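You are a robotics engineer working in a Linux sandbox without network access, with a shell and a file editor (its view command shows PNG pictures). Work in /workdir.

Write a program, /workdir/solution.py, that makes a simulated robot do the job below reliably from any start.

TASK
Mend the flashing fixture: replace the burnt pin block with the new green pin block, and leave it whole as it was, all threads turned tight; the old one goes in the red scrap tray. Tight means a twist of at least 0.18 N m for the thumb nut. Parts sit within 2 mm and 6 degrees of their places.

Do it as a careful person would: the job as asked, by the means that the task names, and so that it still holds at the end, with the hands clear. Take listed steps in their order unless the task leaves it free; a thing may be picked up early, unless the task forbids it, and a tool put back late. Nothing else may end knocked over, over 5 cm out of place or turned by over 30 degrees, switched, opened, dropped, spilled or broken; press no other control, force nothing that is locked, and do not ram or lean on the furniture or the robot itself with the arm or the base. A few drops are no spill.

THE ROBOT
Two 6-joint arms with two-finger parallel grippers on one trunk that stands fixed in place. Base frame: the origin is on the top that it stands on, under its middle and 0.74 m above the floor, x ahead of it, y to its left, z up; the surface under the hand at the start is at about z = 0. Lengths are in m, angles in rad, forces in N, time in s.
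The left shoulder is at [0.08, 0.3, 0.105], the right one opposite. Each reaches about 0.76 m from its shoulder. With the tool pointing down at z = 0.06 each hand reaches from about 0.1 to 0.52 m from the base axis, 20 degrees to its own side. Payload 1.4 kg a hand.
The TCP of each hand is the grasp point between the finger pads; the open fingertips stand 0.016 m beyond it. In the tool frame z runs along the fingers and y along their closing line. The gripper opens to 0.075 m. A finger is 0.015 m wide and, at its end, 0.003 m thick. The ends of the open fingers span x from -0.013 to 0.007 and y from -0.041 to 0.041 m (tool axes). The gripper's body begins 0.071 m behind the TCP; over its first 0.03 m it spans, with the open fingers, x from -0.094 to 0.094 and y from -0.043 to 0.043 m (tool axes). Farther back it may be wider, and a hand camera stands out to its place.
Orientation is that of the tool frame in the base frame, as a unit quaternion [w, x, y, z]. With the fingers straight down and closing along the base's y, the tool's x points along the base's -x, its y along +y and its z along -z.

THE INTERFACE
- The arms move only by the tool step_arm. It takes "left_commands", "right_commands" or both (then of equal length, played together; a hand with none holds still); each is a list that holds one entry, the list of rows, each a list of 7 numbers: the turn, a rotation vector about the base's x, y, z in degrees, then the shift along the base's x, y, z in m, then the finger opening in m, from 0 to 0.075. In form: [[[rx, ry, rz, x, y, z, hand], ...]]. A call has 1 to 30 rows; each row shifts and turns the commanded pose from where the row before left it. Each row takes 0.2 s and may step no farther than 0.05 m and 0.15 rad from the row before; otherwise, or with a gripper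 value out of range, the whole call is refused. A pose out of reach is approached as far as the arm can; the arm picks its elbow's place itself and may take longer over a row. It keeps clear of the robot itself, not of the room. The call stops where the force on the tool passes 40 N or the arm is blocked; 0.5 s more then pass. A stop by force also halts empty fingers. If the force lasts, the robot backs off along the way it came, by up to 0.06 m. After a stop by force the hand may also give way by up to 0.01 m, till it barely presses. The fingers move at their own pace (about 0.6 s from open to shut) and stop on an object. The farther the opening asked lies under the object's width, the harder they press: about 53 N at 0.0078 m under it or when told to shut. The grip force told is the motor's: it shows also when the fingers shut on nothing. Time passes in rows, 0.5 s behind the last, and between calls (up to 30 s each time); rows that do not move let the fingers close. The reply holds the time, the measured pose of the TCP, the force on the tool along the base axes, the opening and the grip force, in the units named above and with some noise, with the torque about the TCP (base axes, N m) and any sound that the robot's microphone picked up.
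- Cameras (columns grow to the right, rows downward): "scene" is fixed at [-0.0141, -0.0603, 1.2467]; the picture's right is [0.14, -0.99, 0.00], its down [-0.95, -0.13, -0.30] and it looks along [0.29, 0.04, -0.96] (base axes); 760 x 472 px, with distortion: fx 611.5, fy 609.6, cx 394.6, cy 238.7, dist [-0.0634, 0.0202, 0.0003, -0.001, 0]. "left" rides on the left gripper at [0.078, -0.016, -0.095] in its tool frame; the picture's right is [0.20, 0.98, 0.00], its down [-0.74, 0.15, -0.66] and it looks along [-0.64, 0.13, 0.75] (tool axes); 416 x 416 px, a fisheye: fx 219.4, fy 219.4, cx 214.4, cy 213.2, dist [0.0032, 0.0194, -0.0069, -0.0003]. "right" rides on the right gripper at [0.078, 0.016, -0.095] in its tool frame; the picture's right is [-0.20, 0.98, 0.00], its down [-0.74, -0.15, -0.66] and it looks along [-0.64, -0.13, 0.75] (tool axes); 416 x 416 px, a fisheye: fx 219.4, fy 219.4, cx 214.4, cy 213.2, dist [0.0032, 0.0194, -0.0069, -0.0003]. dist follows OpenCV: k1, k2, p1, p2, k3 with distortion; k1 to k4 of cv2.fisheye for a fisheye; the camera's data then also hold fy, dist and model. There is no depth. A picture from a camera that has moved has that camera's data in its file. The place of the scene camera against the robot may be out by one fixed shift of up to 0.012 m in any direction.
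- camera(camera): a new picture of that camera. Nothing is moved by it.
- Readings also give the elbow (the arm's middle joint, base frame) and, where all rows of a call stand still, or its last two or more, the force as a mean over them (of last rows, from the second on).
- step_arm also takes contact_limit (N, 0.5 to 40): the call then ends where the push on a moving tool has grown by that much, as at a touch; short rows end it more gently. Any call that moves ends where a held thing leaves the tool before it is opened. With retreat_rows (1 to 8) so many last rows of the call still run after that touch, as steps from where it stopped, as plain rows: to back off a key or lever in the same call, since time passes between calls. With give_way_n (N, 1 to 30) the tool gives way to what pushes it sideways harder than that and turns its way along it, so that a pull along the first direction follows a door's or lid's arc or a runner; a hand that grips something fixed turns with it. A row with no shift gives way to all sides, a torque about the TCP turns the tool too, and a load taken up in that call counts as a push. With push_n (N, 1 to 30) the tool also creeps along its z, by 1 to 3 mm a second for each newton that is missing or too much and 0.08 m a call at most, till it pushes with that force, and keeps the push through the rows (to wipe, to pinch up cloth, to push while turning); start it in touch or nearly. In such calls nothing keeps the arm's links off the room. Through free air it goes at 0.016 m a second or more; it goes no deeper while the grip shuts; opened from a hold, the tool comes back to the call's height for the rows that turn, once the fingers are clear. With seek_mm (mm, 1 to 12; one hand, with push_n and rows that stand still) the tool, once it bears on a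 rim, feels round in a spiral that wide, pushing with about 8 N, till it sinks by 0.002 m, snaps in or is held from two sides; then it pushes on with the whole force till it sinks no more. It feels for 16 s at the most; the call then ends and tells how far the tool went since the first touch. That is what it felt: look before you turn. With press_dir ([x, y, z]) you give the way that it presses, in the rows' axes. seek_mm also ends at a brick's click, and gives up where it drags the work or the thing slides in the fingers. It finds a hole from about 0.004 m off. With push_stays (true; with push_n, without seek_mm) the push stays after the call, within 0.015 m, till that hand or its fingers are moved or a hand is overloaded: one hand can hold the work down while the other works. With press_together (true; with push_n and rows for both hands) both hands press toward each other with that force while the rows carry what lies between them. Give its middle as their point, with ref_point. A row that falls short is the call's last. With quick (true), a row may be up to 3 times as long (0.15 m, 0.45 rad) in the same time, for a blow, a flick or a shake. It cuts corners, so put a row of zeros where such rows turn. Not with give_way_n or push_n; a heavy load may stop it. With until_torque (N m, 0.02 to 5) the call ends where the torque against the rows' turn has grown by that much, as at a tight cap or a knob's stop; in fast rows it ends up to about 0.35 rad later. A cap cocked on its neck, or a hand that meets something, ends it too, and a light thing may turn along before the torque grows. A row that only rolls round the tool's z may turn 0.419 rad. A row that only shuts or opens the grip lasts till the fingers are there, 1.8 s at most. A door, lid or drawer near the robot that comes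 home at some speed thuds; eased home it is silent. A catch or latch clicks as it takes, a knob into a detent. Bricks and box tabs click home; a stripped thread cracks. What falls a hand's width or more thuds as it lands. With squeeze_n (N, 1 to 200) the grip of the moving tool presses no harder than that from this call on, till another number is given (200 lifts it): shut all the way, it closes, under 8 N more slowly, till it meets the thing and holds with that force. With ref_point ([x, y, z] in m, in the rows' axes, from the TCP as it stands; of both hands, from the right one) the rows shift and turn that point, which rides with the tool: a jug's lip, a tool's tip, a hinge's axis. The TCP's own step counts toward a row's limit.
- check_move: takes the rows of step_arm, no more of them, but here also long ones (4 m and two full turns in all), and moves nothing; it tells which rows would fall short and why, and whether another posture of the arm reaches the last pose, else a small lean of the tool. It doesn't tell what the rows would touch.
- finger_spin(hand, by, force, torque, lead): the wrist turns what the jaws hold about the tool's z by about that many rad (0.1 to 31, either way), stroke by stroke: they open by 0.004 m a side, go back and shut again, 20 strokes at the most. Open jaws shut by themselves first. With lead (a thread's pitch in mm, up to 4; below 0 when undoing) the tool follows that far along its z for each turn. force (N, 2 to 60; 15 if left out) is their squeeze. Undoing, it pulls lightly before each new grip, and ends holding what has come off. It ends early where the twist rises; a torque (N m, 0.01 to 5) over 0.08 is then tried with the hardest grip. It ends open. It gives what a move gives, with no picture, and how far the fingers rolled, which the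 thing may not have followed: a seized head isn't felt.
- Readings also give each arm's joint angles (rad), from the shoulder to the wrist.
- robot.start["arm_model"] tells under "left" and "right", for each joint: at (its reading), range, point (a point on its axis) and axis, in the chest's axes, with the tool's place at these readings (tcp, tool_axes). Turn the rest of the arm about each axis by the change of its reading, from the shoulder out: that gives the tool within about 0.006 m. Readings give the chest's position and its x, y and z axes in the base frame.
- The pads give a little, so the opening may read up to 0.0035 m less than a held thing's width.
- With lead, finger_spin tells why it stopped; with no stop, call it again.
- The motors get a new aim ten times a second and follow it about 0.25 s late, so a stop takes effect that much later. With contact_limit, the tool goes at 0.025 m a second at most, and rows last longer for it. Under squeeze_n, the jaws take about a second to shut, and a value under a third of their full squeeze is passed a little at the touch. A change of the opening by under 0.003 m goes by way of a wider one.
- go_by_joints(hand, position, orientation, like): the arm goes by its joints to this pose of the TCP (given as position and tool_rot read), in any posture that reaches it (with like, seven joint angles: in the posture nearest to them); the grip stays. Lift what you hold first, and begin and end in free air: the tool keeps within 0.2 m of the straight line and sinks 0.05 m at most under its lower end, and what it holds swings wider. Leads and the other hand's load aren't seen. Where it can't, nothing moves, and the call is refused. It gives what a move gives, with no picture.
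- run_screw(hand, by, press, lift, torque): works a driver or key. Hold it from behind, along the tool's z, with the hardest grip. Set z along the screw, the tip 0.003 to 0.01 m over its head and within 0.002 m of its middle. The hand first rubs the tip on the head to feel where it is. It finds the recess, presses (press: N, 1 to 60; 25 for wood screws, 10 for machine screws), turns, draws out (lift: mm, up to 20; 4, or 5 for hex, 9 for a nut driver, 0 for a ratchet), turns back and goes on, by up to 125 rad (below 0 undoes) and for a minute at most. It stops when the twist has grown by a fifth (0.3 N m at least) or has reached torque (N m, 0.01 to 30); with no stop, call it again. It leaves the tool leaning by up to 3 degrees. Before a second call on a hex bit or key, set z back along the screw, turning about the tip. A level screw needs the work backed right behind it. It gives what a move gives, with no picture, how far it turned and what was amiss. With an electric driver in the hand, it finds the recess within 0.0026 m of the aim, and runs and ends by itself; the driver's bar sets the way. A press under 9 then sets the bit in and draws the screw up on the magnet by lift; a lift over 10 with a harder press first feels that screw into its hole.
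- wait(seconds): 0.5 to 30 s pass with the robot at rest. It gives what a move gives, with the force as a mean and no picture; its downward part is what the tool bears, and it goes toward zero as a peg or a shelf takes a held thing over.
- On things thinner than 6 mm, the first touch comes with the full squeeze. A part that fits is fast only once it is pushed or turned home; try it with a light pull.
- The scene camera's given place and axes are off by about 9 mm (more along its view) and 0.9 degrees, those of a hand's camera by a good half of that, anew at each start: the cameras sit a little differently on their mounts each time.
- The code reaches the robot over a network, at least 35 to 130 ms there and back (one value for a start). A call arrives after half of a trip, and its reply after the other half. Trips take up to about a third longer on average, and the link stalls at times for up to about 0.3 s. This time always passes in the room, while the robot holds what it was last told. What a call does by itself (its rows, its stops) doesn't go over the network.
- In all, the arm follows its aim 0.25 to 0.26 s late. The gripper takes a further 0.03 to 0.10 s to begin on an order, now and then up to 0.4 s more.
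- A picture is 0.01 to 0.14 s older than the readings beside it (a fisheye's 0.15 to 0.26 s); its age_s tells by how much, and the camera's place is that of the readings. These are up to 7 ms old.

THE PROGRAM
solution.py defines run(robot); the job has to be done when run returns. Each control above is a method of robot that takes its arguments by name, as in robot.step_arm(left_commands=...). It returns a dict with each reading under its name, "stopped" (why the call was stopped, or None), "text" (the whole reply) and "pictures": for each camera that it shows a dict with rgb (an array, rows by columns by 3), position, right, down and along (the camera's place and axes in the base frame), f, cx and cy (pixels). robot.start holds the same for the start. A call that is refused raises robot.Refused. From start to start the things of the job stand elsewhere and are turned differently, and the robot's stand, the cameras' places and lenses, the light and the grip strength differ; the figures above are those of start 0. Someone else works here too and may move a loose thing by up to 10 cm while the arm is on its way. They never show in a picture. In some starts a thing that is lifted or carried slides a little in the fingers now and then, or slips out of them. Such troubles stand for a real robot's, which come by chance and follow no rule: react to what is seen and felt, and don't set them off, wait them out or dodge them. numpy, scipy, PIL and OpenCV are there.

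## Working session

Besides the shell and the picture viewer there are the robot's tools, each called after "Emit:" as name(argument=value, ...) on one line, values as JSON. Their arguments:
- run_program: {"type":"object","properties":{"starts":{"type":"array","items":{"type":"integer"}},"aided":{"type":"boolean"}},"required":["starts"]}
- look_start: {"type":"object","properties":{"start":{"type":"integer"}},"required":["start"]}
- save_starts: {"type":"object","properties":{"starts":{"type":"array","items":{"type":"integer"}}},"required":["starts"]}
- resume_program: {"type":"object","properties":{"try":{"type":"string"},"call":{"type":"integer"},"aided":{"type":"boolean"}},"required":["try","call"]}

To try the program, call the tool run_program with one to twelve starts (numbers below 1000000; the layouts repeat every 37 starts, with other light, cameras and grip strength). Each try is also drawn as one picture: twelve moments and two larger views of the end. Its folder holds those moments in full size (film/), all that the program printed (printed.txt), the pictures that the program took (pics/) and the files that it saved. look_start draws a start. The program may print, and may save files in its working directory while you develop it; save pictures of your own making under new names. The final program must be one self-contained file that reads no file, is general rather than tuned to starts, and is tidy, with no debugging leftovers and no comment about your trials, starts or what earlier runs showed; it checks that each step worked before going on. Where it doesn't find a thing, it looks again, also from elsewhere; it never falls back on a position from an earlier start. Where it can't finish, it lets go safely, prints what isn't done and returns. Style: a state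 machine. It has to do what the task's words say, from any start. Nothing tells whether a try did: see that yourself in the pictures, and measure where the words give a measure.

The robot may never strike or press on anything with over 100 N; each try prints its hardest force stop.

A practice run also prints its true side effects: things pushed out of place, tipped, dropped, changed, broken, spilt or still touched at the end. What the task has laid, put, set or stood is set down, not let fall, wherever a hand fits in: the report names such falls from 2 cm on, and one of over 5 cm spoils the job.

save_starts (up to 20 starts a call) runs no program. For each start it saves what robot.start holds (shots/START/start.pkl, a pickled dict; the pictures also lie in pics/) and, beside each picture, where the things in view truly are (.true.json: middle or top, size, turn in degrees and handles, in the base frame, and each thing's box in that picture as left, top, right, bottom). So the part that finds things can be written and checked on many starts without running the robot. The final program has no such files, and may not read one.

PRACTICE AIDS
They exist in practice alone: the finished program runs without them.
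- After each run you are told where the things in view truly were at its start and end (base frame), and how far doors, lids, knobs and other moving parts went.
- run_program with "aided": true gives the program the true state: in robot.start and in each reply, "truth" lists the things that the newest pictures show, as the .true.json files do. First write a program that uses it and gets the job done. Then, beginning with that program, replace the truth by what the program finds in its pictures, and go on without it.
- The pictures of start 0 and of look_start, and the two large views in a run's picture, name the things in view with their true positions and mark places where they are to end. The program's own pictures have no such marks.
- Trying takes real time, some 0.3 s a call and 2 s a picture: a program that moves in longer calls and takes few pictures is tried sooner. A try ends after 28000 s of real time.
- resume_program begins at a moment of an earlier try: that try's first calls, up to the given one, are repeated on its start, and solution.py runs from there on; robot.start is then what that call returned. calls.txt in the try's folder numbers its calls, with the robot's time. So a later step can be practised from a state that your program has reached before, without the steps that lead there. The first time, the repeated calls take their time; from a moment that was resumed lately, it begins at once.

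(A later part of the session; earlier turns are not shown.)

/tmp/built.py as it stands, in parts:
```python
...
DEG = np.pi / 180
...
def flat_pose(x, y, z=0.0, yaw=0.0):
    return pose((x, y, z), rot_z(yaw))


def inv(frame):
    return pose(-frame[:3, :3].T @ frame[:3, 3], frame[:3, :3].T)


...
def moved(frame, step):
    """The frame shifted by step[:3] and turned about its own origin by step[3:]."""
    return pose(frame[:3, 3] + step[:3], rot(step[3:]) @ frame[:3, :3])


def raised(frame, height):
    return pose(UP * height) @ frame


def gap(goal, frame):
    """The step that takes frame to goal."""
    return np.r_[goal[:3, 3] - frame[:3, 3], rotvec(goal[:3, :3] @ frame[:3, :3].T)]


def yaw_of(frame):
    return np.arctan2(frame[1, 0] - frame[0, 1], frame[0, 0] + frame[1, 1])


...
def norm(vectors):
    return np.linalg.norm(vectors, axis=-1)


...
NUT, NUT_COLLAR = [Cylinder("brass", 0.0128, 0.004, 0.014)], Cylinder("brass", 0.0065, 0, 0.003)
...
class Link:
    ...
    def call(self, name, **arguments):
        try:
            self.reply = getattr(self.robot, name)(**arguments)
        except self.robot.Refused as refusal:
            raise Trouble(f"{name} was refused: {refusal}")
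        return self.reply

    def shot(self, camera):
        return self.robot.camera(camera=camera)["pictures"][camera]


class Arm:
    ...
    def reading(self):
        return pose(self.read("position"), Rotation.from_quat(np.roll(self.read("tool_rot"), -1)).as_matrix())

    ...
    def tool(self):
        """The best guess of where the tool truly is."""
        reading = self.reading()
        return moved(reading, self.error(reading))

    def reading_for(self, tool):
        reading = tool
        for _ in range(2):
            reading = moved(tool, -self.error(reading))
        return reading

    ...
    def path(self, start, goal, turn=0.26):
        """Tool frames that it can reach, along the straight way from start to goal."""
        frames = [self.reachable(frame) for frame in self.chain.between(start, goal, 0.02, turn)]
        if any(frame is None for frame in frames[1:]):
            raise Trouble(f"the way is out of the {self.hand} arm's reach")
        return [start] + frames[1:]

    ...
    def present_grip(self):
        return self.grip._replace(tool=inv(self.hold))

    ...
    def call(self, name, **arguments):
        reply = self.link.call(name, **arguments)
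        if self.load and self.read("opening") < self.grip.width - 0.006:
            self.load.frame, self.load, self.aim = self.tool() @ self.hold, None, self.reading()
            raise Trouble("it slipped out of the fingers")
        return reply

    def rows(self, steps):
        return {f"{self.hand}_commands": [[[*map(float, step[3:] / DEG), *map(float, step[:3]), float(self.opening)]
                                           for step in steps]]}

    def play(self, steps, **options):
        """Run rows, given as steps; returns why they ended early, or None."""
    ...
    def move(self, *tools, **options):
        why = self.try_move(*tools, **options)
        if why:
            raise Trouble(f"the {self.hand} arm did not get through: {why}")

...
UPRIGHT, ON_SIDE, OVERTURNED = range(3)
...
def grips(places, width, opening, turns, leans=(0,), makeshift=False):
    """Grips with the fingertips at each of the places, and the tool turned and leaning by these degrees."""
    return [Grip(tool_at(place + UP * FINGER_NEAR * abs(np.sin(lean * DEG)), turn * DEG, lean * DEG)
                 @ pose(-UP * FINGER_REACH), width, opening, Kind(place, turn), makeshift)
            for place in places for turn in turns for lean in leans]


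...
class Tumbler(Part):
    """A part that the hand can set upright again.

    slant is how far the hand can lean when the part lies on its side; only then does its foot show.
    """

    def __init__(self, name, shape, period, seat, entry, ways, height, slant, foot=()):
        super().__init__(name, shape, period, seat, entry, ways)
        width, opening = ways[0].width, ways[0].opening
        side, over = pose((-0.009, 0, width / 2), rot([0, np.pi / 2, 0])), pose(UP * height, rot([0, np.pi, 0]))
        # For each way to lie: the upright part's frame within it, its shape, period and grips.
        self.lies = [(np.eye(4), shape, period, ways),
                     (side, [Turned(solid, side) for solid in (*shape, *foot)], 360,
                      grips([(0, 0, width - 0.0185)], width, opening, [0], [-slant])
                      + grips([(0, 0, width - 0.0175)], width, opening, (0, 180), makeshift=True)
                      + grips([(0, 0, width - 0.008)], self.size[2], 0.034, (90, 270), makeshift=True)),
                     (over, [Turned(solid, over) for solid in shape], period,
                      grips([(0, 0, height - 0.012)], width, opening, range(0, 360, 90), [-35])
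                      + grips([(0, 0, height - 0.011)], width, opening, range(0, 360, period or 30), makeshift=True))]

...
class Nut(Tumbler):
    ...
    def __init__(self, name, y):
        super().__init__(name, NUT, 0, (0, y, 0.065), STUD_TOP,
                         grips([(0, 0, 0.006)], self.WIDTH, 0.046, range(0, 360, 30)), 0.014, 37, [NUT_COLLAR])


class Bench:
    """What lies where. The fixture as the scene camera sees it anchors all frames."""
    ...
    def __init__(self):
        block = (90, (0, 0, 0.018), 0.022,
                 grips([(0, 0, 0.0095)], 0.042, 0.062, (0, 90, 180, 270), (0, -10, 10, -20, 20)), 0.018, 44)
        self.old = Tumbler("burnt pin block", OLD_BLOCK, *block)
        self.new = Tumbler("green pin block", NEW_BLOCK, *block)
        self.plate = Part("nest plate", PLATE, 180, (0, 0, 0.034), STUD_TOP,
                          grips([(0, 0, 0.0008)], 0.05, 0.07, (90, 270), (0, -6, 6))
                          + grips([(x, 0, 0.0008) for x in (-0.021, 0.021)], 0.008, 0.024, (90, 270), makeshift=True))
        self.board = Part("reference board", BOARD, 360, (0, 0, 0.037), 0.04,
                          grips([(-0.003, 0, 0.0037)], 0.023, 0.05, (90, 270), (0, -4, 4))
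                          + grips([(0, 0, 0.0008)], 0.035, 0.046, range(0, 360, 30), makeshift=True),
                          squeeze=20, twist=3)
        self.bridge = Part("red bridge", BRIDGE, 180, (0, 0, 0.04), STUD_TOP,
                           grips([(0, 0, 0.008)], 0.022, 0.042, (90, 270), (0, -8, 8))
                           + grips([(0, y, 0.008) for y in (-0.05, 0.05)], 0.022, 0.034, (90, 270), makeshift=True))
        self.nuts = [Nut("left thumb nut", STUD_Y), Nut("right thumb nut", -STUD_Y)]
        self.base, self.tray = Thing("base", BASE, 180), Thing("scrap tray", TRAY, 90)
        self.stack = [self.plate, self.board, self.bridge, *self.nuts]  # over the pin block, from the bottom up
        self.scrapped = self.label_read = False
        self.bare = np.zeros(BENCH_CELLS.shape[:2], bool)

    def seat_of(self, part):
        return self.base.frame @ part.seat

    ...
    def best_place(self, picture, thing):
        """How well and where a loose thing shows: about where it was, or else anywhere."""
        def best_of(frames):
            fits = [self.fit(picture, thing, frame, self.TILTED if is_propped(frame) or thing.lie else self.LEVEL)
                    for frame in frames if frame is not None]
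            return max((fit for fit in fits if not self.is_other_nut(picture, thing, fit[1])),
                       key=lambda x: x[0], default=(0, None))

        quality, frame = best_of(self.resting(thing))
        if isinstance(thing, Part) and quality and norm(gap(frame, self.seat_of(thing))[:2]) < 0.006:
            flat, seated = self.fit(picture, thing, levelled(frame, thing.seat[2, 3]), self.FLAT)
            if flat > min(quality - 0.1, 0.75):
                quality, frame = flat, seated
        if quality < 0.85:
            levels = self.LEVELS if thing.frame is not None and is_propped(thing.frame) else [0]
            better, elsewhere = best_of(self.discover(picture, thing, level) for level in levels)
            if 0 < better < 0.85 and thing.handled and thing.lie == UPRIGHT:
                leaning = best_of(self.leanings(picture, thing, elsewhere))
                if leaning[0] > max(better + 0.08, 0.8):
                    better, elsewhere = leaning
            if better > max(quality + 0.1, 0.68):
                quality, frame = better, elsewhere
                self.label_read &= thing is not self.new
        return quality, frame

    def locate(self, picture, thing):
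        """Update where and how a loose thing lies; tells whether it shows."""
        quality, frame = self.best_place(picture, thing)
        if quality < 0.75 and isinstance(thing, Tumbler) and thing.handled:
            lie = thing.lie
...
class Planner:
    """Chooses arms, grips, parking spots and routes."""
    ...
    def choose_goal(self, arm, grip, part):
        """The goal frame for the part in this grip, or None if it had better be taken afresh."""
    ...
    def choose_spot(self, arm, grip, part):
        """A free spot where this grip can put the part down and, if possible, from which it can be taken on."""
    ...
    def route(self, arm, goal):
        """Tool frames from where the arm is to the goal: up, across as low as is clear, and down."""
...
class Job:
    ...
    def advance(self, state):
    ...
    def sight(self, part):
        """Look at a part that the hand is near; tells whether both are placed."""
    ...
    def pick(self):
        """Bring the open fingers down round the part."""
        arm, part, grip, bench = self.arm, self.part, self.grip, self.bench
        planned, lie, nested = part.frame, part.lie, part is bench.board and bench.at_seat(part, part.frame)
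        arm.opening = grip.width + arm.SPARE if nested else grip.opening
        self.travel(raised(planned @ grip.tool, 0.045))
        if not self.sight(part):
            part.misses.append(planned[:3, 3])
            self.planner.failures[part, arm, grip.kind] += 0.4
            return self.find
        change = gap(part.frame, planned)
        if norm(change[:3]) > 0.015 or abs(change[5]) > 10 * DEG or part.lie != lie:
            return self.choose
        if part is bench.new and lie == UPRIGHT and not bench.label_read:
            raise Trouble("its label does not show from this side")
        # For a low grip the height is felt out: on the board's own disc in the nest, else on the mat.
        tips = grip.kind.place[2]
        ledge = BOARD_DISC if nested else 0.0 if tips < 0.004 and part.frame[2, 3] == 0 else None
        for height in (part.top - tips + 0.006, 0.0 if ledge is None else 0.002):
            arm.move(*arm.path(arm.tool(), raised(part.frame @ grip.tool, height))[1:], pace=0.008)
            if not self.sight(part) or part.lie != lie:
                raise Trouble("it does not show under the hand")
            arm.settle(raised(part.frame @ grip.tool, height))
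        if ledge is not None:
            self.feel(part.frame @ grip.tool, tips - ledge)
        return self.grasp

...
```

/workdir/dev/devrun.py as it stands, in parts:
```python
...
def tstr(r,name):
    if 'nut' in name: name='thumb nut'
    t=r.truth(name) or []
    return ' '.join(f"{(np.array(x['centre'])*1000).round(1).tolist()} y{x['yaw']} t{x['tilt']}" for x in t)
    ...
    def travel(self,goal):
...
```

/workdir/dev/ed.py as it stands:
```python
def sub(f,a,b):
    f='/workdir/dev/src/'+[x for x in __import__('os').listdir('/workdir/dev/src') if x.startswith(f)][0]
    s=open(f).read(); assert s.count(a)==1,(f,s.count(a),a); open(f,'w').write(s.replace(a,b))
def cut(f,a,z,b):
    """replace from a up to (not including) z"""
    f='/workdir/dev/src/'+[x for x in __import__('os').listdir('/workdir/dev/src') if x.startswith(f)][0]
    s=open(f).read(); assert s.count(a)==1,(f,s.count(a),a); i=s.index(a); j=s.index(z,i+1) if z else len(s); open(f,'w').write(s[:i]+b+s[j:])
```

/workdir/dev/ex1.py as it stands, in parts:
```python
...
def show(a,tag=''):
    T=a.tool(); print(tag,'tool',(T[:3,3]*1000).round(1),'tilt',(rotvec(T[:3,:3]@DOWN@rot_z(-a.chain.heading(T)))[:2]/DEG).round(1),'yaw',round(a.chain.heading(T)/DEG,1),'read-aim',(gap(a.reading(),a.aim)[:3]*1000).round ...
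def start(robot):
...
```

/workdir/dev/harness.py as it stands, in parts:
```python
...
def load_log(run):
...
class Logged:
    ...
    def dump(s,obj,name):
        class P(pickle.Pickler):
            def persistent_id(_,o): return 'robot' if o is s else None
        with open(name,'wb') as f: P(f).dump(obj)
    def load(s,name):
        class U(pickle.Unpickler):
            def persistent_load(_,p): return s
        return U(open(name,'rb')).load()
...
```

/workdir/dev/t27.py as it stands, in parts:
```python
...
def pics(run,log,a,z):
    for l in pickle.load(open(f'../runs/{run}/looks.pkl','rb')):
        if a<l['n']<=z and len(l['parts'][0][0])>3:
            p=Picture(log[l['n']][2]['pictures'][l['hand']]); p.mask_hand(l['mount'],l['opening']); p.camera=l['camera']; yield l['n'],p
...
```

View /workdir/v/a.png

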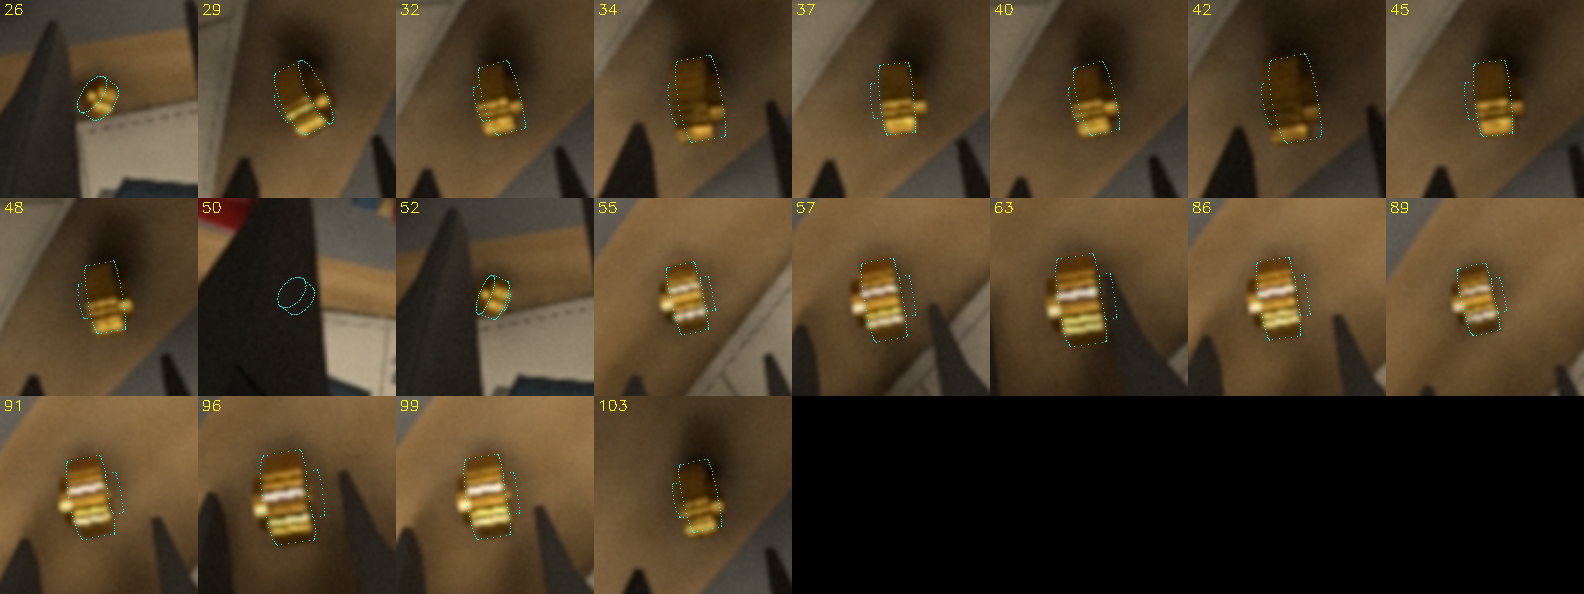

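```bash
cd /workdir/dev; python3 - <<'E'
from ed import *
sub('e','''    slant is how far the hand can lean when the part lies on its side; only then does its foot show.
    """

    def __init__(self, name, shape, period, seat, entry, ways, height, slant, foot=()):''','''    When it lies on its side, slant is how far the hand can lean, edgeways is the place and width of a grip
    on its two faces, and its foot shows.
    """

    def __init__(self, name, shape, period, seat, entry, ways, height, slant, edgeways, foot=()):''')
sub('e','''grips([(0, 0, width - 0.008)], self.size[2], 0.034, (90, 270), makeshift=True)),''','''grips([edgeways[0]], edgeways[1], 0.034, (90, 270), makeshift=True)),''')
sub('e','''                         grips([(0, 0, 0.006)], self.WIDTH, 0.046, range(0, 360, 30)), 0.014, 37, [NUT_COLLAR])''','''                         grips([(0, 0, 0.006)], self.WIDTH, 0.046, range(0, 360, 30)),
                         0.014, 37, ((-0.002, 0, 0.007), 0.014), [NUT_COLLAR])''')
sub('e','''(0, -10, 10, -20, 20)), 0.018, 44)''','''(0, -10, 10, -20, 20)),
                 0.018, 44, ((0, 0, 0.034), 0.015))''')
sub('e','''                self.label_read &= thing is not self.new
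        return quality, frame
''','''                self.label_read &= thing is not self.new
        if quality and thing.lie == ON_SIDE and thing in self.nuts:
            better, turned = best_of([frame @ flat_pose(0, 0, 0, np.pi)])
            if better > quality + 0.05:
                quality, frame = better, turned
        return quality, frame
''')
E
cat > t30.py <<'E'
from lib import *
from harness import *
from t27 import pics
run,state,part=sys.argv[1:4]; a,z=map(int,sys.argv[4:6]); log=load_log('../runs/'+run)
class R: start=log[0][2]; Refused=Exception
job,_,n=Logged(R).load(f'../runs/{run}/st/{state}.pkl'); b=job.bench; t=eval('b.'+part)
for k,p in pics(run,log,a,z):
    t0=time.time(); q=b.best_place(p,t)[0]; t1=time.time()-t0; ok=b.locate(p,t); print(k,ok,t.lie,t.frame[:3,3]*1000,f'yaw {yaw_of(t.frame)/DEG:.0f} q{q:.2f} {t1:.1f}s')
E
python3 t30.py 053_start370000 0022_find 'nuts[1]' 22 103
```

```text
24 False 0 [360.34 -84.3   79.  ] yaw 0 q0.06 0.3s
26 True 1 [ 508.94 -117.95    0.  ] yaw -148 q0.25 0.3s
29 True 1 [ 509.74 -116.71    0.  ] yaw 50 q0.69 0.9s
32 True 1 [ 510.26 -116.22    0.  ] yaw 48 q0.79 0.8s
34 True 1 [ 510.02 -116.06    0.  ] yaw 48 q0.79 0.8s
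37 True 1 [ 509.63 -116.72    0.  ] yaw 49 q0.88 0.3s
40 True 1 [ 510.23 -116.26    0.  ] yaw 48 q0.69 0.8s
42 True 1 [ 510.53 -116.09    0.  ] yaw 49 q0.63 0.8s
45 True 1 [ 510.44 -116.4     0.  ] yaw 49 q0.85 0.3s
48 True 1 [ 510.73 -116.19    0.  ] yaw 48 q0.70 0.8s
50 False 1 [ 510.73 -116.19    0.  ] yaw 48 q0.00 0.1s
52 True 1 [ 509.33 -117.72    0.  ] yaw -134 q0.92 0.7s
55 True 1 [ 509.71 -117.64    0.  ] yaw 50 q0.99 0.7s
57 True 1 [ 509.26 -118.31    0.  ] yaw 50 q0.92 0.3s
63 True 1 [ 509.81 -117.64    0.  ] yaw 50 q0.92 0.0s
86 True 1 [ 506.73 -121.73    0.  ] yaw 48 q0.96 0.2s
89 True 1 [ 506.16 -122.37    0.  ] yaw 47 q0.92 0.1s
91 True 1 [ 506.38 -121.71    0.  ] yaw 49 q0.82 0.4s
96 True 1 [ 506.47 -123.01    0.  ] yaw 46 q0.76 0.7s
99 True 1 [ 506.72 -123.      0.  ] yaw 47 q0.88 0.1s
103 True 1 [ 507.79 -120.8     0.  ] yaw 45 q0.69 0.6s
```

```bash
cd /workdir/dev; python3 - <<'E'
from ed import *
sub('g','''        arm, part, grip, bench = self.arm, self.part, self.grip, self.bench
        planned, lie,''','''        def has_changed():
            change = gap(part.frame, planned)
            return norm(change[:3]) > 0.015 or abs(change[5]) > 10 * DEG or part.lie != lie

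        arm, part, grip, bench = self.arm, self.part, self.grip, self.bench
        planned, lie,''')
sub('g','''        change = gap(part.frame, planned)
        if norm(change[:3]) > 0.015 or abs(change[5]) > 10 * DEG or part.lie != lie:
            return self.choose
''','''        if has_changed():
            return self.choose
''')
sub('g','''            arm.move(*arm.path(arm.tool(), raised(part.frame @ grip.tool, height))[1:], pace=0.008)
            if not self.sight(part) or part.lie != lie:
''','''            planned = part.frame
            arm.move(*arm.path(arm.tool(), raised(planned @ grip.tool, height))[1:], pace=0.008)
            if not self.sight(part) or has_changed():
''')
E
cat > nutdrop.py <<'E'
"""Practice only: drops one part over the fixture again and again, and recovers it."""
from lib import *
import devrun
def go(job,r):
    b=job.bench; C=devrun.CFG; rng=np.random.default_rng(int(r.start['pictures']['scene']['f']*100)+C.get('seed',0))
    part=b.nuts[int(rng.integers(2))] if C['part']=='nut' else getattr(b,C['part'])
    N=lambda:len(r.log)-1
    def run(state,until):
        while state and not until(state):
            n=N(); name=state.__name__; t=time.time(); r.dump((job,name,n),f'st/{n:04d}_{name}.pkl'); state=job.advance(state)
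            if name not in('choose','deliver'): print(f"[{n}] {name} {job.arm.hand[0]} {job.part.name} lie{job.part.lie} {job.link.reply.get('time_s',0):.0f}s/{time.time()-t:.0f}s",devrun.tstr(r,job.part.name),flush=True)
            if job.troubles[job.part]>=7 or max(job.visits.values())>=16: return None
        return state
    held=lambda s:s==job.deliver and job.arm.load is part and part.lie==0 and not job.arm.grip.makeshift
    if C['part']=='nut': Bench.due=lambda _:[part]
    state=run(job.choose,held); out=[]; t0=time.time()
    Bench.due=lambda _:[part]; ch=Planner.choose_hold; Planner.choose_hold=lambda p,x,g:ch(p,x,True)
    for k in range(C['count']):
        if not state or time.time()-t0>C.get('secs',900): break
        a=job.arm; job.troubles.clear(); job.visits.clear(); part.tried=[]
        goal=job.planner.choose_goal(a,a.present_grip(),part)
        if goal is None or part is b.old: goal=b.seat_of(part)
        try:
            if k: job.travel(raised(goal,part.entry+.008-goal[2,3])@inv(a.hold))
            spot=job.planner.choose_spot(a,a.present_grip(),part); way=rng.uniform(0,2*np.pi); t=a.tool()
            to=raised(spot,.035)@inv(a.hold) if rng.random()<.4 else moved(t,np.r_[.06*np.cos(way),.06*np.sin(way),0,0,0,0])
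            steps=a.steps([a.reading_for(x) for x in job.planner.route(a,to)],.02)+[np.zeros(6)]*3
            j=int(rng.integers(1,min(len(steps)-2,4))); rows=a.rows(steps[:j+2])
            for row in rows[a.hand+'_commands'][0][j:]: row[6]=min(a.grip.width+.008,.075)
            a.link.call('step_arm',**rows); a.aim=a.reading(); a.play([np.zeros(6)]*5); a.play([np.zeros(6)]*5)
        except Trouble as e: print('    setup:',e)
        if a.load: continue
        job.link.shot('scene'); n=N(); where=devrun.tstr(r,part.name); print(f'    [{n}] DROP',where)
        state=run(job.recover,held)
        out.append(f"{'ok' if state else 'FAIL'}{job.troubles[part]}/{N()-n}")
        print('    RESULT',out[-1],where)
    print('drops',*out)
E
echo '{"exp":"nutdrop","part":"nut","count":12,"secs":1100}' > cfg.json; python3 -c "import lib,nutdrop"
```

```text
(no output)
```

Emit:
run_program(starts=[148,150,152,153,155,157,159,162], aided=true)

```text
start 148: the program ran to its end; ended at 280 s after 132 calls; force stops 0; side effects: none; picture: runs/055_start148/film.png
truly, at the start (base frame, m): green pin block middle [0.375, 0.138, 0.009], turned 143.0 degrees; nest plate middle [0.35, -0.01, 0.037], turned -90.0 degrees; reference board middle [0.35, -0.01, 0.041], turned -90.0 degrees; red bridge middle [0.35, -0.01, 0.05], turned -90.0 degrees; thumb nut middle [0.35, 0.046, 0.066], turned -90.0 degrees; thumb nut middle [0.35, -0.066, 0.066], turned -90.0 degrees; burnt pin block middle [0.35, -0.01, 0.027], turned -90.0 degrees; red scrap tray top [0.369, -0.185, 0.004], turned -98.0 degrees; white plug middle [0.401, 0.291, 0.005], turned -90.0 degrees; blue plug middle [0.398, 0.345, 0.005], turned -90.0 degrees; white plug middle [0.401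, 0.245, 0.005], turned -90.0 degrees; blue plug middle [0.397, 0.391, 0.005], turned -90.0 degrees; red scrap tray middle [0.369, -0.185, 0.014], turned -98.0 degrees; white lead middle [0.279, 0.268, 0.002]; blue lead middle [0.279, 0.368, 0.002]; docked watch head middle [0.519, 0.42, 0.051], turned -20.0 degrees
truly, at the end (base frame, m): green pin block middle [0.375, 0.138, 0.009], turned 143.0 degrees; nest plate middle [0.35, -0.01, 0.037], turned -90.0 degrees; reference board middle [0.35, -0.01, 0.041], turned -90.0 degrees; red bridge middle [0.35, -0.01, 0.05], turned -90.0 degrees; thumb nut middle [0.498, -0.011, 0.007], turned -64.0 degrees; thumb nut middle [0.35, -0.066, 0.066], turned -90.0 degrees; red scrap tray top [0.369, -0.185, 0.004], turned -98.0 degrees; red scrap tray middle [0.369, -0.185, 0.014], turned -98.0 degrees; fixture leaflet middle [0.615, -0.011, 0.133], turned -84.0 degrees; white plug middle [0.402, 0.245, 0.005], turned -90.0 degrees; white lead middle [0.279, 0.269, 0.002]; white plug middle [0.401, 0.291, 0.005], turned -90.0 degrees; blue plug middle [0.398, 0.345, 0.005], turned -90.0 degrees; blue lead middle [0.279, 0.368, 0.002]; blue plug middle [0.397, 0.391, 0.005], turned -90.0 degrees
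choose, left thumb nut: no hand can take the left thumb nut to where it has to go
choose, left thumb nut: no hand can take the left thumb nut to where it has to go
choose, left thumb nut: no hand can take the left thumb nut to where it has to go
drops ok0/15 FAIL7/15

start 150: the program ran to its end; ended at 773 s after 333 calls; force stops 0; side effects: fx nut0 on the floor; picture: runs/055_start150/film.png
truly, at the start (base frame, m): green pin block middle [0.399, 0.057, 0.009], turned -17.0 degrees; nest plate middle [0.3, -0.01, 0.037], turned -90.0 degrees; reference board middle [0.3, -0.01, 0.041], turned -90.0 degrees; red bridge middle [0.3, -0.01, 0.05], turned -90.0 degrees; thumb nut middle [0.3, 0.046, 0.066], turned -90.0 degrees; thumb nut middle [0.3, -0.066, 0.066], turned -90.0 degrees; burnt pin block middle [0.3, -0.01, 0.027], turned -90.0 degrees; red scrap tray top [0.211, -0.201, 0.004], turned -88.0 degrees; white plug middle [0.351, 0.291, 0.005], turned -90.0 degrees; blue plug middle [0.348, 0.345, 0.005], turned -90.0 degrees; white plug middle [0.351, 0.245, 0.005], turned -90.0 degrees; docked watch head middle [0.469, 0.42, 0.051], turned -20.0 degrees; blue plug middle [0.347, 0.391, 0.005], turned -90.0 degrees; red plug middle [0.348, 0.445, 0.005], turned -90.0 degrees; white lead middle [0.229, 0.268, 0.002]; blue lead middle [0.229, 0.368, 0.002]
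truly, at the end (base frame, m): green pin block middle [0.399, 0.057, 0.009], turned -17.0 degrees; nest plate middle [0.3, -0.01, 0.037], turned -90.0 degrees; reference board middle [0.3, -0.01, 0.041], turned -90.0 degrees; red bridge middle [0.3, -0.01, 0.05], turned -90.0 degrees; thumb nut middle [0.3, -0.066, 0.066], turned -90.0 degrees; burnt pin block middle [0.3, -0.01, 0.027], turned -90.0 degrees; red scrap tray top [0.211, -0.201, 0.004], turned -88.0 degrees; white plug middle [0.351, 0.291, 0.005], turned -90.0 degrees; blue plug middle [0.348, 0.345, 0.005], turned -90.0 degrees; white plug middle [0.351, 0.245, 0.005], turned -90.0 degrees; blue plug middle [0.347, 0.391, 0.005], turned -90.0 degrees; docked watch head middle [0.469, 0.42, 0.051], turned -20.0 degrees; red scrap tray middle [0.211, -0.201, 0.014], turned -88.0 degrees; white lead middle [0.229, 0.268, 0.002]; blue lead middle [0.229, 0.368, 0.002]; docked watch head middle [0.469, 0.512, 0.051], turned -20.0 degrees
find, left thumb nut: the left thumb nut was not found
find, left thumb nut: the left thumb nut was not found
find, left thumb nut: the left thumb nut was not found
drops FAIL7/246

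start 152: the program ran to its end; ended at 694 s after 355 calls; force stops 0; side effects: none; picture: runs/055_start152/film.png
truly, at the start (base frame, m): green pin block middle [0.38, 0.086, 0.009], turned 32.0 degrees; nest plate middle [0.35, -0.06, 0.037], turned -90.0 degrees; reference board middle [0.35, -0.06, 0.041], turned -90.0 degrees; red bridge middle [0.35, -0.06, 0.05], turned -90.0 degrees; thumb nut middle [0.35, -0.004, 0.066], turned -90.0 degrees; thumb nut middle [0.35, -0.116, 0.066], turned -90.0 degrees; burnt pin block middle [0.35, -0.06, 0.027], turned -90.0 degrees; red scrap tray top [0.372, -0.277, 0.004], turned -99.0 degrees; blue plug middle [0.398, 0.295, 0.005], turned -90.0 degrees; red scrap tray middle [0.372, -0.277, 0.014], turned -99.0 degrees; blue plug middle [0.397, 0.341, 0.005], turned -90.0 degrees; white plug middle [0.401, 0.241, 0.005], turned -90.0 degrees; red plug middle [0.398, 0.395, 0.005], turned -90.0 degrees; white plug middle [0.401, 0.195, 0.005], turned -90.0 degrees; docked watch head middle [0.519, 0.37, 0.051], turned -20.0 degrees; blue lead middle [0.279, 0.318, 0.002]
truly, at the end (base frame, m): green pin block middle [0.38, 0.086, 0.009], turned 32.0 degrees; nest plate middle [0.35, -0.06, 0.037], turned -90.0 degrees; reference board middle [0.35, -0.06, 0.041], turned -90.0 degrees; red bridge middle [0.35, -0.06, 0.05], turned -90.0 degrees; thumb nut middle [0.35, -0.004, 0.072], turned 124.0 degrees; thumb nut middle [0.35, -0.116, 0.066], turned -89.0 degrees; burnt pin block middle [0.35, -0.06, 0.027], turned -90.0 degrees; red scrap tray top [0.372, -0.277, 0.004], turned -99.0 degrees; red scrap tray middle [0.372, -0.277, 0.014], turned -99.0 degrees; white plug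 middle [0.401, 0.195, 0.005], turned -90.0 degrees; fixture leaflet middle [0.591, -0.049, 0.133], turned -82.0 degrees; white lead middle [0.279, 0.219, 0.002]; white plug middle [0.402, 0.241, 0.005], turned -90.0 degrees; blue plug middle [0.398, 0.295, 0.005], turned -90.0 degrees; blue lead middle [0.279, 0.318, 0.002]; blue plug middle [0.397, 0.341, 0.005], turned -90.0 degrees
grasp, left thumb nut: the fingers have missed it
grasp, left thumb nut: the fingers have missed it
grasp, left thumb nut: the fingers have missed it
drops ok0/97 ok1/30 ok0/20 FAIL7/116

start 153: the program ran to its end; ended at 896 s after 444 calls; force stops 0; side effects: fx nut0 is still touched; picture: runs/055_start153/film.png
truly, at the start (base frame, m): green pin block middle [0.327, 0.204, 0.009], turned 120.0 degrees; nest plate middle [0.3, 0.04, 0.037], turned -90.0 degrees; reference board middle [0.3, 0.04, 0.041], turned -90.0 degrees; red bridge middle [0.3, 0.04, 0.05], turned -90.0 degrees; thumb nut middle [0.3, 0.096, 0.066], turned -90.0 degrees; thumb nut middle [0.3, -0.016, 0.066], turned -90.0 degrees; red scrap tray top [0.39, -0.157, 0.004], turned -98.0 degrees; white plug middle [0.351, 0.295, 0.005], turned -90.0 degrees; white plug middle [0.351, 0.341, 0.005], turned -90.0 degrees; blue plug middle [0.348, 0.395, 0.005], turned -90.0 degrees; red scrap tray middle [0.39, -0.157, 0.014], turned -98.0 degrees; blue plug middle [0.347, 0.441, 0.005], turned -90.0 degrees; docked watch head middle [0.469, 0.47, 0.051], turned -20.0 degrees; white lead middle [0.229, 0.318, 0.002]; red plug middle [0.348, 0.495, 0.005], turned -90.0 degrees; blue lead middle [0.229, 0.418, 0.002]
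truly, at the end (base frame, m): green pin block middle [0.327, 0.204, 0.009], turned 120.0 degrees; nest plate middle [0.3, 0.04, 0.037], turned -90.0 degrees; reference board middle [0.3, 0.04, 0.041], turned -90.0 degrees; red bridge middle [0.3, 0.04, 0.05], turned -90.0 degrees; thumb nut middle [0.373, 0.096, 0.015], turned -34.0 degrees; thumb nut middle [0.3, -0.016, 0.066], turned -90.0 degrees; red scrap tray top [0.39, -0.157, 0.004], turned -98.0 degrees; red scrap tray middle [0.39, -0.157, 0.014], turned -98.0 degrees; white plug middle [0.351, 0.295, 0.005], turned -90.0 degrees; fixture leaflet middle [0.594, -0.021, 0.133], turned -95.0 degrees; white plug middle [0.351, 0.341, 0.005], turned -90.0 degrees; white lead middle [0.229, 0.318, 0.002]; blue plug middle [0.348, 0.395, 0.005], turned -90.0 degrees; blue plug middle [0.347, 0.441, 0.005], turned -90.0 degrees; blue lead middle [0.229, 0.418, 0.002]; docked watch head middle [0.469, 0.47, 0.051], turned -20.0 degrees
the left thumb nut does not show clearly in the fingers
pick, left thumb nut: it does not show under the hand
pick, left thumb nut: it does not show under the hand
drops ok0/66 ok2/121 ok0/24 ok0/20 ok0/22 ok0/18 ok0/17 ok1/37 ok0/20

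start 155: the program ran to its end; ended at 347 s after 171 calls; force stops 0; side effects: none; picture: runs/055_start155/film.png
truly, at the start (base frame, m): green pin block middle [0.215, -0.194, 0.009], turned -18.0 degrees; nest plate middle [0.3, -0.01, 0.037], turned -90.0 degrees; reference board middle [0.3, -0.01, 0.041], turned -90.0 degrees; red bridge middle [0.3, -0.01, 0.05], turned -90.0 degrees; thumb nut middle [0.3, 0.046, 0.066], turned -90.0 degrees; thumb nut middle [0.3, -0.066, 0.066], turned -90.0 degrees; red scrap tray top [0.398, -0.191, 0.004], turned -74.0 degrees; white plug middle [0.351, 0.291, 0.005], turned -90.0 degrees; white plug middle [0.351, 0.245, 0.005], turned -90.0 degrees; blue plug middle [0.348, 0.345, 0.005], turned -90.0 degrees; red scrap tray middle [0.398, -0.191, 0.014], turned -74.0 degrees; docked watch head middle [0.469, 0.42, 0.051], turned -20.0 degrees; blue plug middle [0.347, 0.391, 0.005], turned -90.0 degrees; red plug middle [0.348, 0.445, 0.005], turned -90.0 degrees; white lead middle [0.229, 0.268, 0.002]; blue lead middle [0.229, 0.368, 0.002]
truly, at the end (base frame, m): green pin block middle [0.215, -0.194, 0.009], turned -18.0 degrees; nest plate middle [0.3, -0.01, 0.037], turned -90.0 degrees; reference board middle [0.3, -0.01, 0.041], turned -90.0 degrees; red bridge middle [0.3, -0.01, 0.05], turned -90.0 degrees; thumb nut middle [0.448, -0.466, 0.013], turned -76.0 degrees; thumb nut middle [0.3, -0.066, 0.066], turned -90.0 degrees; red scrap tray top [0.398, -0.191, 0.004], turned -74.0 degrees; white plug middle [0.351, 0.291, 0.005], turned -90.0 degrees; white plug middle [0.351, 0.245, 0.005], turned -90.0 degrees; blue plug middle [0.348, 0.345, 0.005], turned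 -90.0 degrees; blue plug middle [0.347, 0.391, 0.005], turned -90.0 degrees; docked watch head middle [0.469, 0.42, 0.051], turned -20.0 degrees; white lead middle [0.229, 0.268, 0.002]; red plug middle [0.348, 0.445, 0.005], turned -90.0 degrees; blue lead middle [0.229, 0.368, 0.002]; red plug middle [0.347, 0.491, 0.005], turned -90.0 degrees
pick, left thumb nut: the right arm did not get through: stopped in row 7 (right hand): thpick, left thumb nut: the right arm did not get through: stopped in row 5 (right hand): thpick, left thumb nut: the right arm did not get through: stopped in row 5 (right hand): thdrops ok0/18 FAIL7/62

start 157: the program ran to its end; ended at 522 s after 245 calls; force stops 0; side effects: none; picture: runs/055_start157/film.png
truly, at the start (base frame, m): green pin block middle [0.285, 0.195, 0.009], turned -172.0 degrees; nest plate middle [0.35, 0.04, 0.037], turned -90.0 degrees; reference board middle [0.35, 0.04, 0.041], turned -90.0 degrees; red bridge middle [0.35, 0.04, 0.05], turned -90.0 degrees; thumb nut middle [0.35, 0.096, 0.066], turned -90.0 degrees; thumb nut middle [0.35, -0.016, 0.066], turned -90.0 degrees; burnt pin block middle [0.35, 0.04, 0.027], turned -90.0 degrees; red scrap tray top [0.269, -0.155, 0.004], turned -57.0 degrees; white plug middle [0.401, 0.295, 0.005], turned -90.0 degrees; white plug middle [0.401, 0.341, 0.005], turned -90.0 degrees; blue plug middle [0.398, 0.395, 0.005], turned -90.0 degrees; white lead middle [0.279, 0.318, 0.002]; blue plug middle [0.397, 0.441, 0.005], turned -90.0 degrees; blue lead middle [0.279, 0.418, 0.002]; red scrap tray middle [0.269, -0.155, 0.014], turned -57.0 degrees; docked watch head middle [0.519, 0.47, 0.051], turned -20.0 degrees
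truly, at the end (base frame, m): green pin block middle [0.285, 0.195, 0.009], turned -172.0 degrees; nest plate middle [0.35, 0.04, 0.037], turned -90.0 degrees; reference board middle [0.35, 0.04, 0.041], turned -90.0 degrees; red bridge middle [0.35, 0.04, 0.05], turned -90.0 degrees; thumb nut middle [0.352, 0.078, 0.072], turned 6.0 degrees; thumb nut middle [0.35, -0.016, 0.066], turned -90.0 degrees; burnt pin block middle [0.35, 0.04, 0.027], turned -90.0 degrees; red scrap tray top [0.269, -0.155, 0.004], turned -57.0 degrees; red scrap tray middle [0.269, -0.155, 0.014], turned -57.0 degrees; white plug middle [0.401, 0.295, 0.005], turned -90.0 degrees; white lead middle [0.279, 0.318, 0.002]; fixture leaflet middle [0.61, -0.067, 0.133], turned -86.0 degrees; white plug middle [0.401, 0.341, 0.005], turned -90.0 degrees; blue plug middle [0.398, 0.395, 0.005], turned -90.0 degrees; blue lead middle [0.279, 0.418, 0.002]; blue plug middle [0.397, 0.441, 0.005], turned -90.0 degrees
grasp, left thumb nut: it slipped out of the fingers
drops ok0/17 ok1/40 ok0/20 ok0/18 FAIL0/63

start 159: the program ran to its end; ended at 279 s after 140 calls; force stops 0; side effects: none; picture: runs/055_start159/film.png
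truly, at the start (base frame, m): green pin block middle [0.451, 0.178, 0.009], turned -25.0 degrees; nest plate middle [0.35, 0.04, 0.037], turned -90.0 degrees; reference board middle [0.35, 0.04, 0.041], turned -90.0 degrees; red bridge middle [0.35, 0.04, 0.05], turned -90.0 degrees; thumb nut middle [0.35, 0.096, 0.066], turned -90.0 degrees; thumb nut middle [0.35, -0.016, 0.066], turned -90.0 degrees; burnt pin block middle [0.35, 0.04, 0.027], turned -90.0 degrees; red scrap tray top [0.371, -0.193, 0.004], turned -53.0 degrees; white plug middle [0.401, 0.295, 0.005], turned -90.0 degrees; white plug middle [0.401, 0.341, 0.005], turned -90.0 degrees; blue plug middle [0.398, 0.395, 0.005], turned -90.0 degrees; red scrap tray middle [0.371, -0.193, 0.014], turned -53.0 degrees; white lead middle [0.279, 0.318, 0.002]; blue plug middle [0.397, 0.441, 0.005], turned -90.0 degrees; blue lead middle [0.279, 0.418, 0.002]; docked watch head middle [0.519, 0.47, 0.051], turned -20.0 degrees
truly, at the end (base frame, m): green pin block middle [0.451, 0.178, 0.009], turned -25.0 degrees; nest plate middle [0.35, 0.04, 0.037], turned -90.0 degrees; reference board middle [0.35, 0.04, 0.041], turned -90.0 degrees; red bridge middle [0.35, 0.04, 0.05], turned -90.0 degrees; thumb nut middle [0.517, 0.007, 0.013], turned 125.0 degrees; thumb nut middle [0.35, -0.016, 0.066], turned -90.0 degrees; burnt pin block middle [0.35, 0.04, 0.027], turned -90.0 degrees; red scrap tray top [0.371, -0.193, 0.004], turned -53.0 degrees; red scrap tray middle [0.371, -0.193, 0.014], turned -53.0 degrees; white plug middle [0.401, 0.295, 0.005], turned -90.0 degrees; fixture leaflet middle [0.626, 0.033, 0.133], turned -87.0 degrees; white lead middle [0.279, 0.318, 0.002]; white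 plug middle [0.401, 0.341, 0.005], turned -90.0 degrees; blue plug middle [0.398, 0.395, 0.005], turned -90.0 degrees; blue lead middle [0.279, 0.418, 0.002]; docked watch head middle [0.519, 0.47, 0.051], turned -20.0 degrees
choose, left thumb nut: no hand can take the left thumb nut to where it has to go
choose, left thumb nut: no hand can take the left thumb nut to where it has to go
choose, left thumb nut: no hand can take the left thumb nut to where it has to go
drops ok1/32 FAIL7/15

start 162: the program ran to its end; ended at 290 s after 135 calls; force stops 0; side effects: none; picture: runs/055_start162/film.png
truly, at the start (base frame, m): green pin block middle [0.367, -0.055, 0.009], turned 164.0 degrees; nest plate middle [0.3, 0.04, 0.037], turned -90.0 degrees; reference board middle [0.3, 0.04, 0.041], turned -90.0 degrees; red bridge middle [0.3, 0.04, 0.05], turned -90.0 degrees; thumb nut middle [0.3, 0.096, 0.066], turned -90.0 degrees; thumb nut middle [0.3, -0.016, 0.066], turned -90.0 degrees; red scrap tray top [0.258, -0.158, 0.004], turned -100.0 degrees; white plug middle [0.351, 0.295, 0.005], turned -90.0 degrees; white plug middle [0.351, 0.341, 0.005], turned -90.0 degrees; blue plug middle [0.348, 0.395, 0.005], turned -90.0 degrees; blue plug middle [0.347, 0.441, 0.005], turned -90.0 degrees; docked watch head middle [0.469, 0.47, 0.051], turned -20.0 degrees; white lead middle [0.229, 0.318, 0.002]; red scrap tray middle [0.258, -0.158, 0.014], turned -100.0 degrees; red plug middle [0.348, 0.495, 0.005], turned -90.0 degrees; blue lead middle [0.229, 0.418, 0.002]
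truly, at the end (base frame, m): green pin block middle [0.367, -0.055, 0.009], turned 164.0 degrees; nest plate middle [0.3, 0.04, 0.037], turned -90.0 degrees; reference board middle [0.3, 0.04, 0.041], turned -90.0 degrees; red bridge middle [0.3, 0.04, 0.05], turned -90.0 degrees; thumb nut middle [0.327, 0.136, 0.007], turned 129.0 degrees; thumb nut middle [0.3, -0.016, 0.066], turned -90.0 degrees; red scrap tray top [0.258, -0.158, 0.004], turned -100.0 degrees; red scrap tray middle [0.258, -0.158, 0.014], turned -100.0 degrees; white plug middle [0.351, 0.295, 0.005], turned -90.0 degrees; white lead middle [0.229, 0.318, 0.002]; fixture leaflet middle [0.55, 0.031, 0.133], turned -92.0 degrees; white plug middle [0.351, 0.341, 0.005], turned -90.0 degrees; blue plug middle [0.348, 0.395, 0.005], turned -90.0 degrees; blue lead middle [0.229, 0.418, 0.002]; blue plug middle [0.347, 0.441, 0.005], turned -90.0 degrees; docked watch head middle [0.469, 0.47, 0.051], turned -20.0 degrees
choose, left thumb nut: no hand can take the left thumb nut to where it has to go
choose, left thumb nut: no hand can take the left thumb nut to where it has to go
choose, left thumb nut: no hand can take the left thumb nut to where it has to go
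drops ok1/26 ok0/19 FAIL7/15
```

```bash
cd /workdir && ls dev dev/src && wc -l dev/src/*.py && cat dev/cfg.json && diff -r dev/src dev/src_bak10
```

```text
dev:
__pycache__
bd.py
bd2.py
bd3.py
bd4.py
bd5.py
bd6.py
build.sh
cfg.json
conv.py
core.py
devrun.py
drops.py
ed.py
ex1.py
ex2.py
ex3.py
ex4.py
ex5.py
ex6.py
ex7.py
ex8.py
fing.pkl
gb.py
harness.py
head.txt
kin.pkl
lg.py
lib.py
lv.py
m1.py
m2.py
m3.py
nutdrop.py
nv.py
nv2.py
old
p12.pkl
pm.py
psim.py
pv.py
r1.py
r2.py
r3.py
rob.py
rp.py
solution_v1.py
solution_v2.py
src
src_bak1
src_bak10
src_bak2
src_bak3
src_bak4
src_bak5
src_bak6
src_bak7
src_bak8
src_bak9
sv.py
t1.py
t10.py
t11.py
t12.py
t13.py
t14.py
t15.py
t16.py
t17.py
t18.py
t19.py
t2.py
t20.py
t21.py
t22.py
t23.py
t24.py
t25.py
t26.py
t27.py
t28.py
t29.py
t3.py
t30.py
t4.py
t5.py
t6.py
t7.py
t8.py
t9.py
vis.py
wrapper.py
ws.py
ws2.py
ws3.py

dev/src:
a_geometry.py
b_shapes.py
c_pictures.py
d_arm.py
e_bench.py
f_plan.py
g_job.py
   99 dev/src/a_geometry.py
  182 dev/src/b_shapes.py
  329 dev/src/c_pictures.py
  381 dev/src/d_arm.py
  405 dev/src/e_bench.py
  109 dev/src/f_plan.py
  490 dev/src/g_job.py
 1995 total
{"exp":"nutdrop","part":"nut","count":12,"secs":1100}
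diff -r dev/src/c_pictures.py dev/src_bak10/c_pictures.py
106,107c106
<             if name == "brass":  # deeper in colour than wood, or else glinting
<                 sure *= np.clip(np.maximum((norm(self.chroma) - 0.52) / 0.16, (self.image[..., 1] - 1.6) / 0.3), 0, 1)
---
>             if name == "brass":
diff -r dev/src/e_bench.py dev/src_bak10/e_bench.py
58,59c58
<     When it lies on its side, slant is how far the hand can lean, edgeways is the place and width of a grip
<     on its two faces, and its foot shows.
---
>     slant is how far the hand can lean when the part lies on its side; only then does its foot show.
62c61
<     def __init__(self, name, shape, period, seat, entry, ways, height, slant, edgeways, foot=()):
---
>     def __init__(self, name, shape, period, seat, entry, ways, height, slant, foot=()):
71c70
<                       + grips([edgeways[0]], edgeways[1], 0.034, (90, 270), makeshift=True)),
---
>                       + grips([(0, 0, width - 0.008)], self.size[2], 0.034, (90, 270), makeshift=True)),
95,96c94
<                          grips([(0, 0, 0.006)], self.WIDTH, 0.046, range(0, 360, 30)),
<                          0.014, 37, ((-0.002, 0, 0.007), 0.014), [NUT_COLLAR])
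---
>                          grips([(0, 0, 0.006)], self.WIDTH, 0.046, range(0, 360, 30)), 0.014, 37, [NUT_COLLAR])
111,112c109
<                  grips([(0, 0, 0.0095)], 0.042, 0.062, (0, 90, 180, 270), (0, -10, 10, -20, 20)),
<                  0.018, 44, ((0, 0, 0.034), 0.015))
---
>                  grips([(0, 0, 0.0095)], 0.042, 0.062, (0, 90, 180, 270), (0, -10, 10, -20, 20)), 0.018, 44)
266,269d262
<         if quality and thing.lie == ON_SIDE and thing in self.nuts:
<             better, turned = best_of([frame @ flat_pose(0, 0, 0, np.pi)])
<             if better > quality + 0.05:
<                 quality, frame = better, turned
diff -r dev/src/g_job.py dev/src_bak10/g_job.py
268,271d267
<         def has_changed():
<             change = gap(part.frame, planned)
<             return norm(change[:3]) > 0.015 or abs(change[5]) > 10 * DEG or part.lie != lie
< 
280c276,277
<         if has_changed():
---
>         change = gap(part.frame, planned)
>         if norm(change[:3]) > 0.015 or abs(change[5]) > 10 * DEG or part.lie != lie:
288,290c285,286
<             planned = part.frame
<             arm.move(*arm.path(arm.tool(), raised(planned @ grip.tool, height))[1:], pace=0.008)
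<             if not self.sight(part) or has_changed():
---
>             arm.move(*arm.path(arm.tool(), raised(part.frame @ grip.tool, height))[1:], pace=0.008)
>             if not self.sight(part) or part.lie != lie:
```

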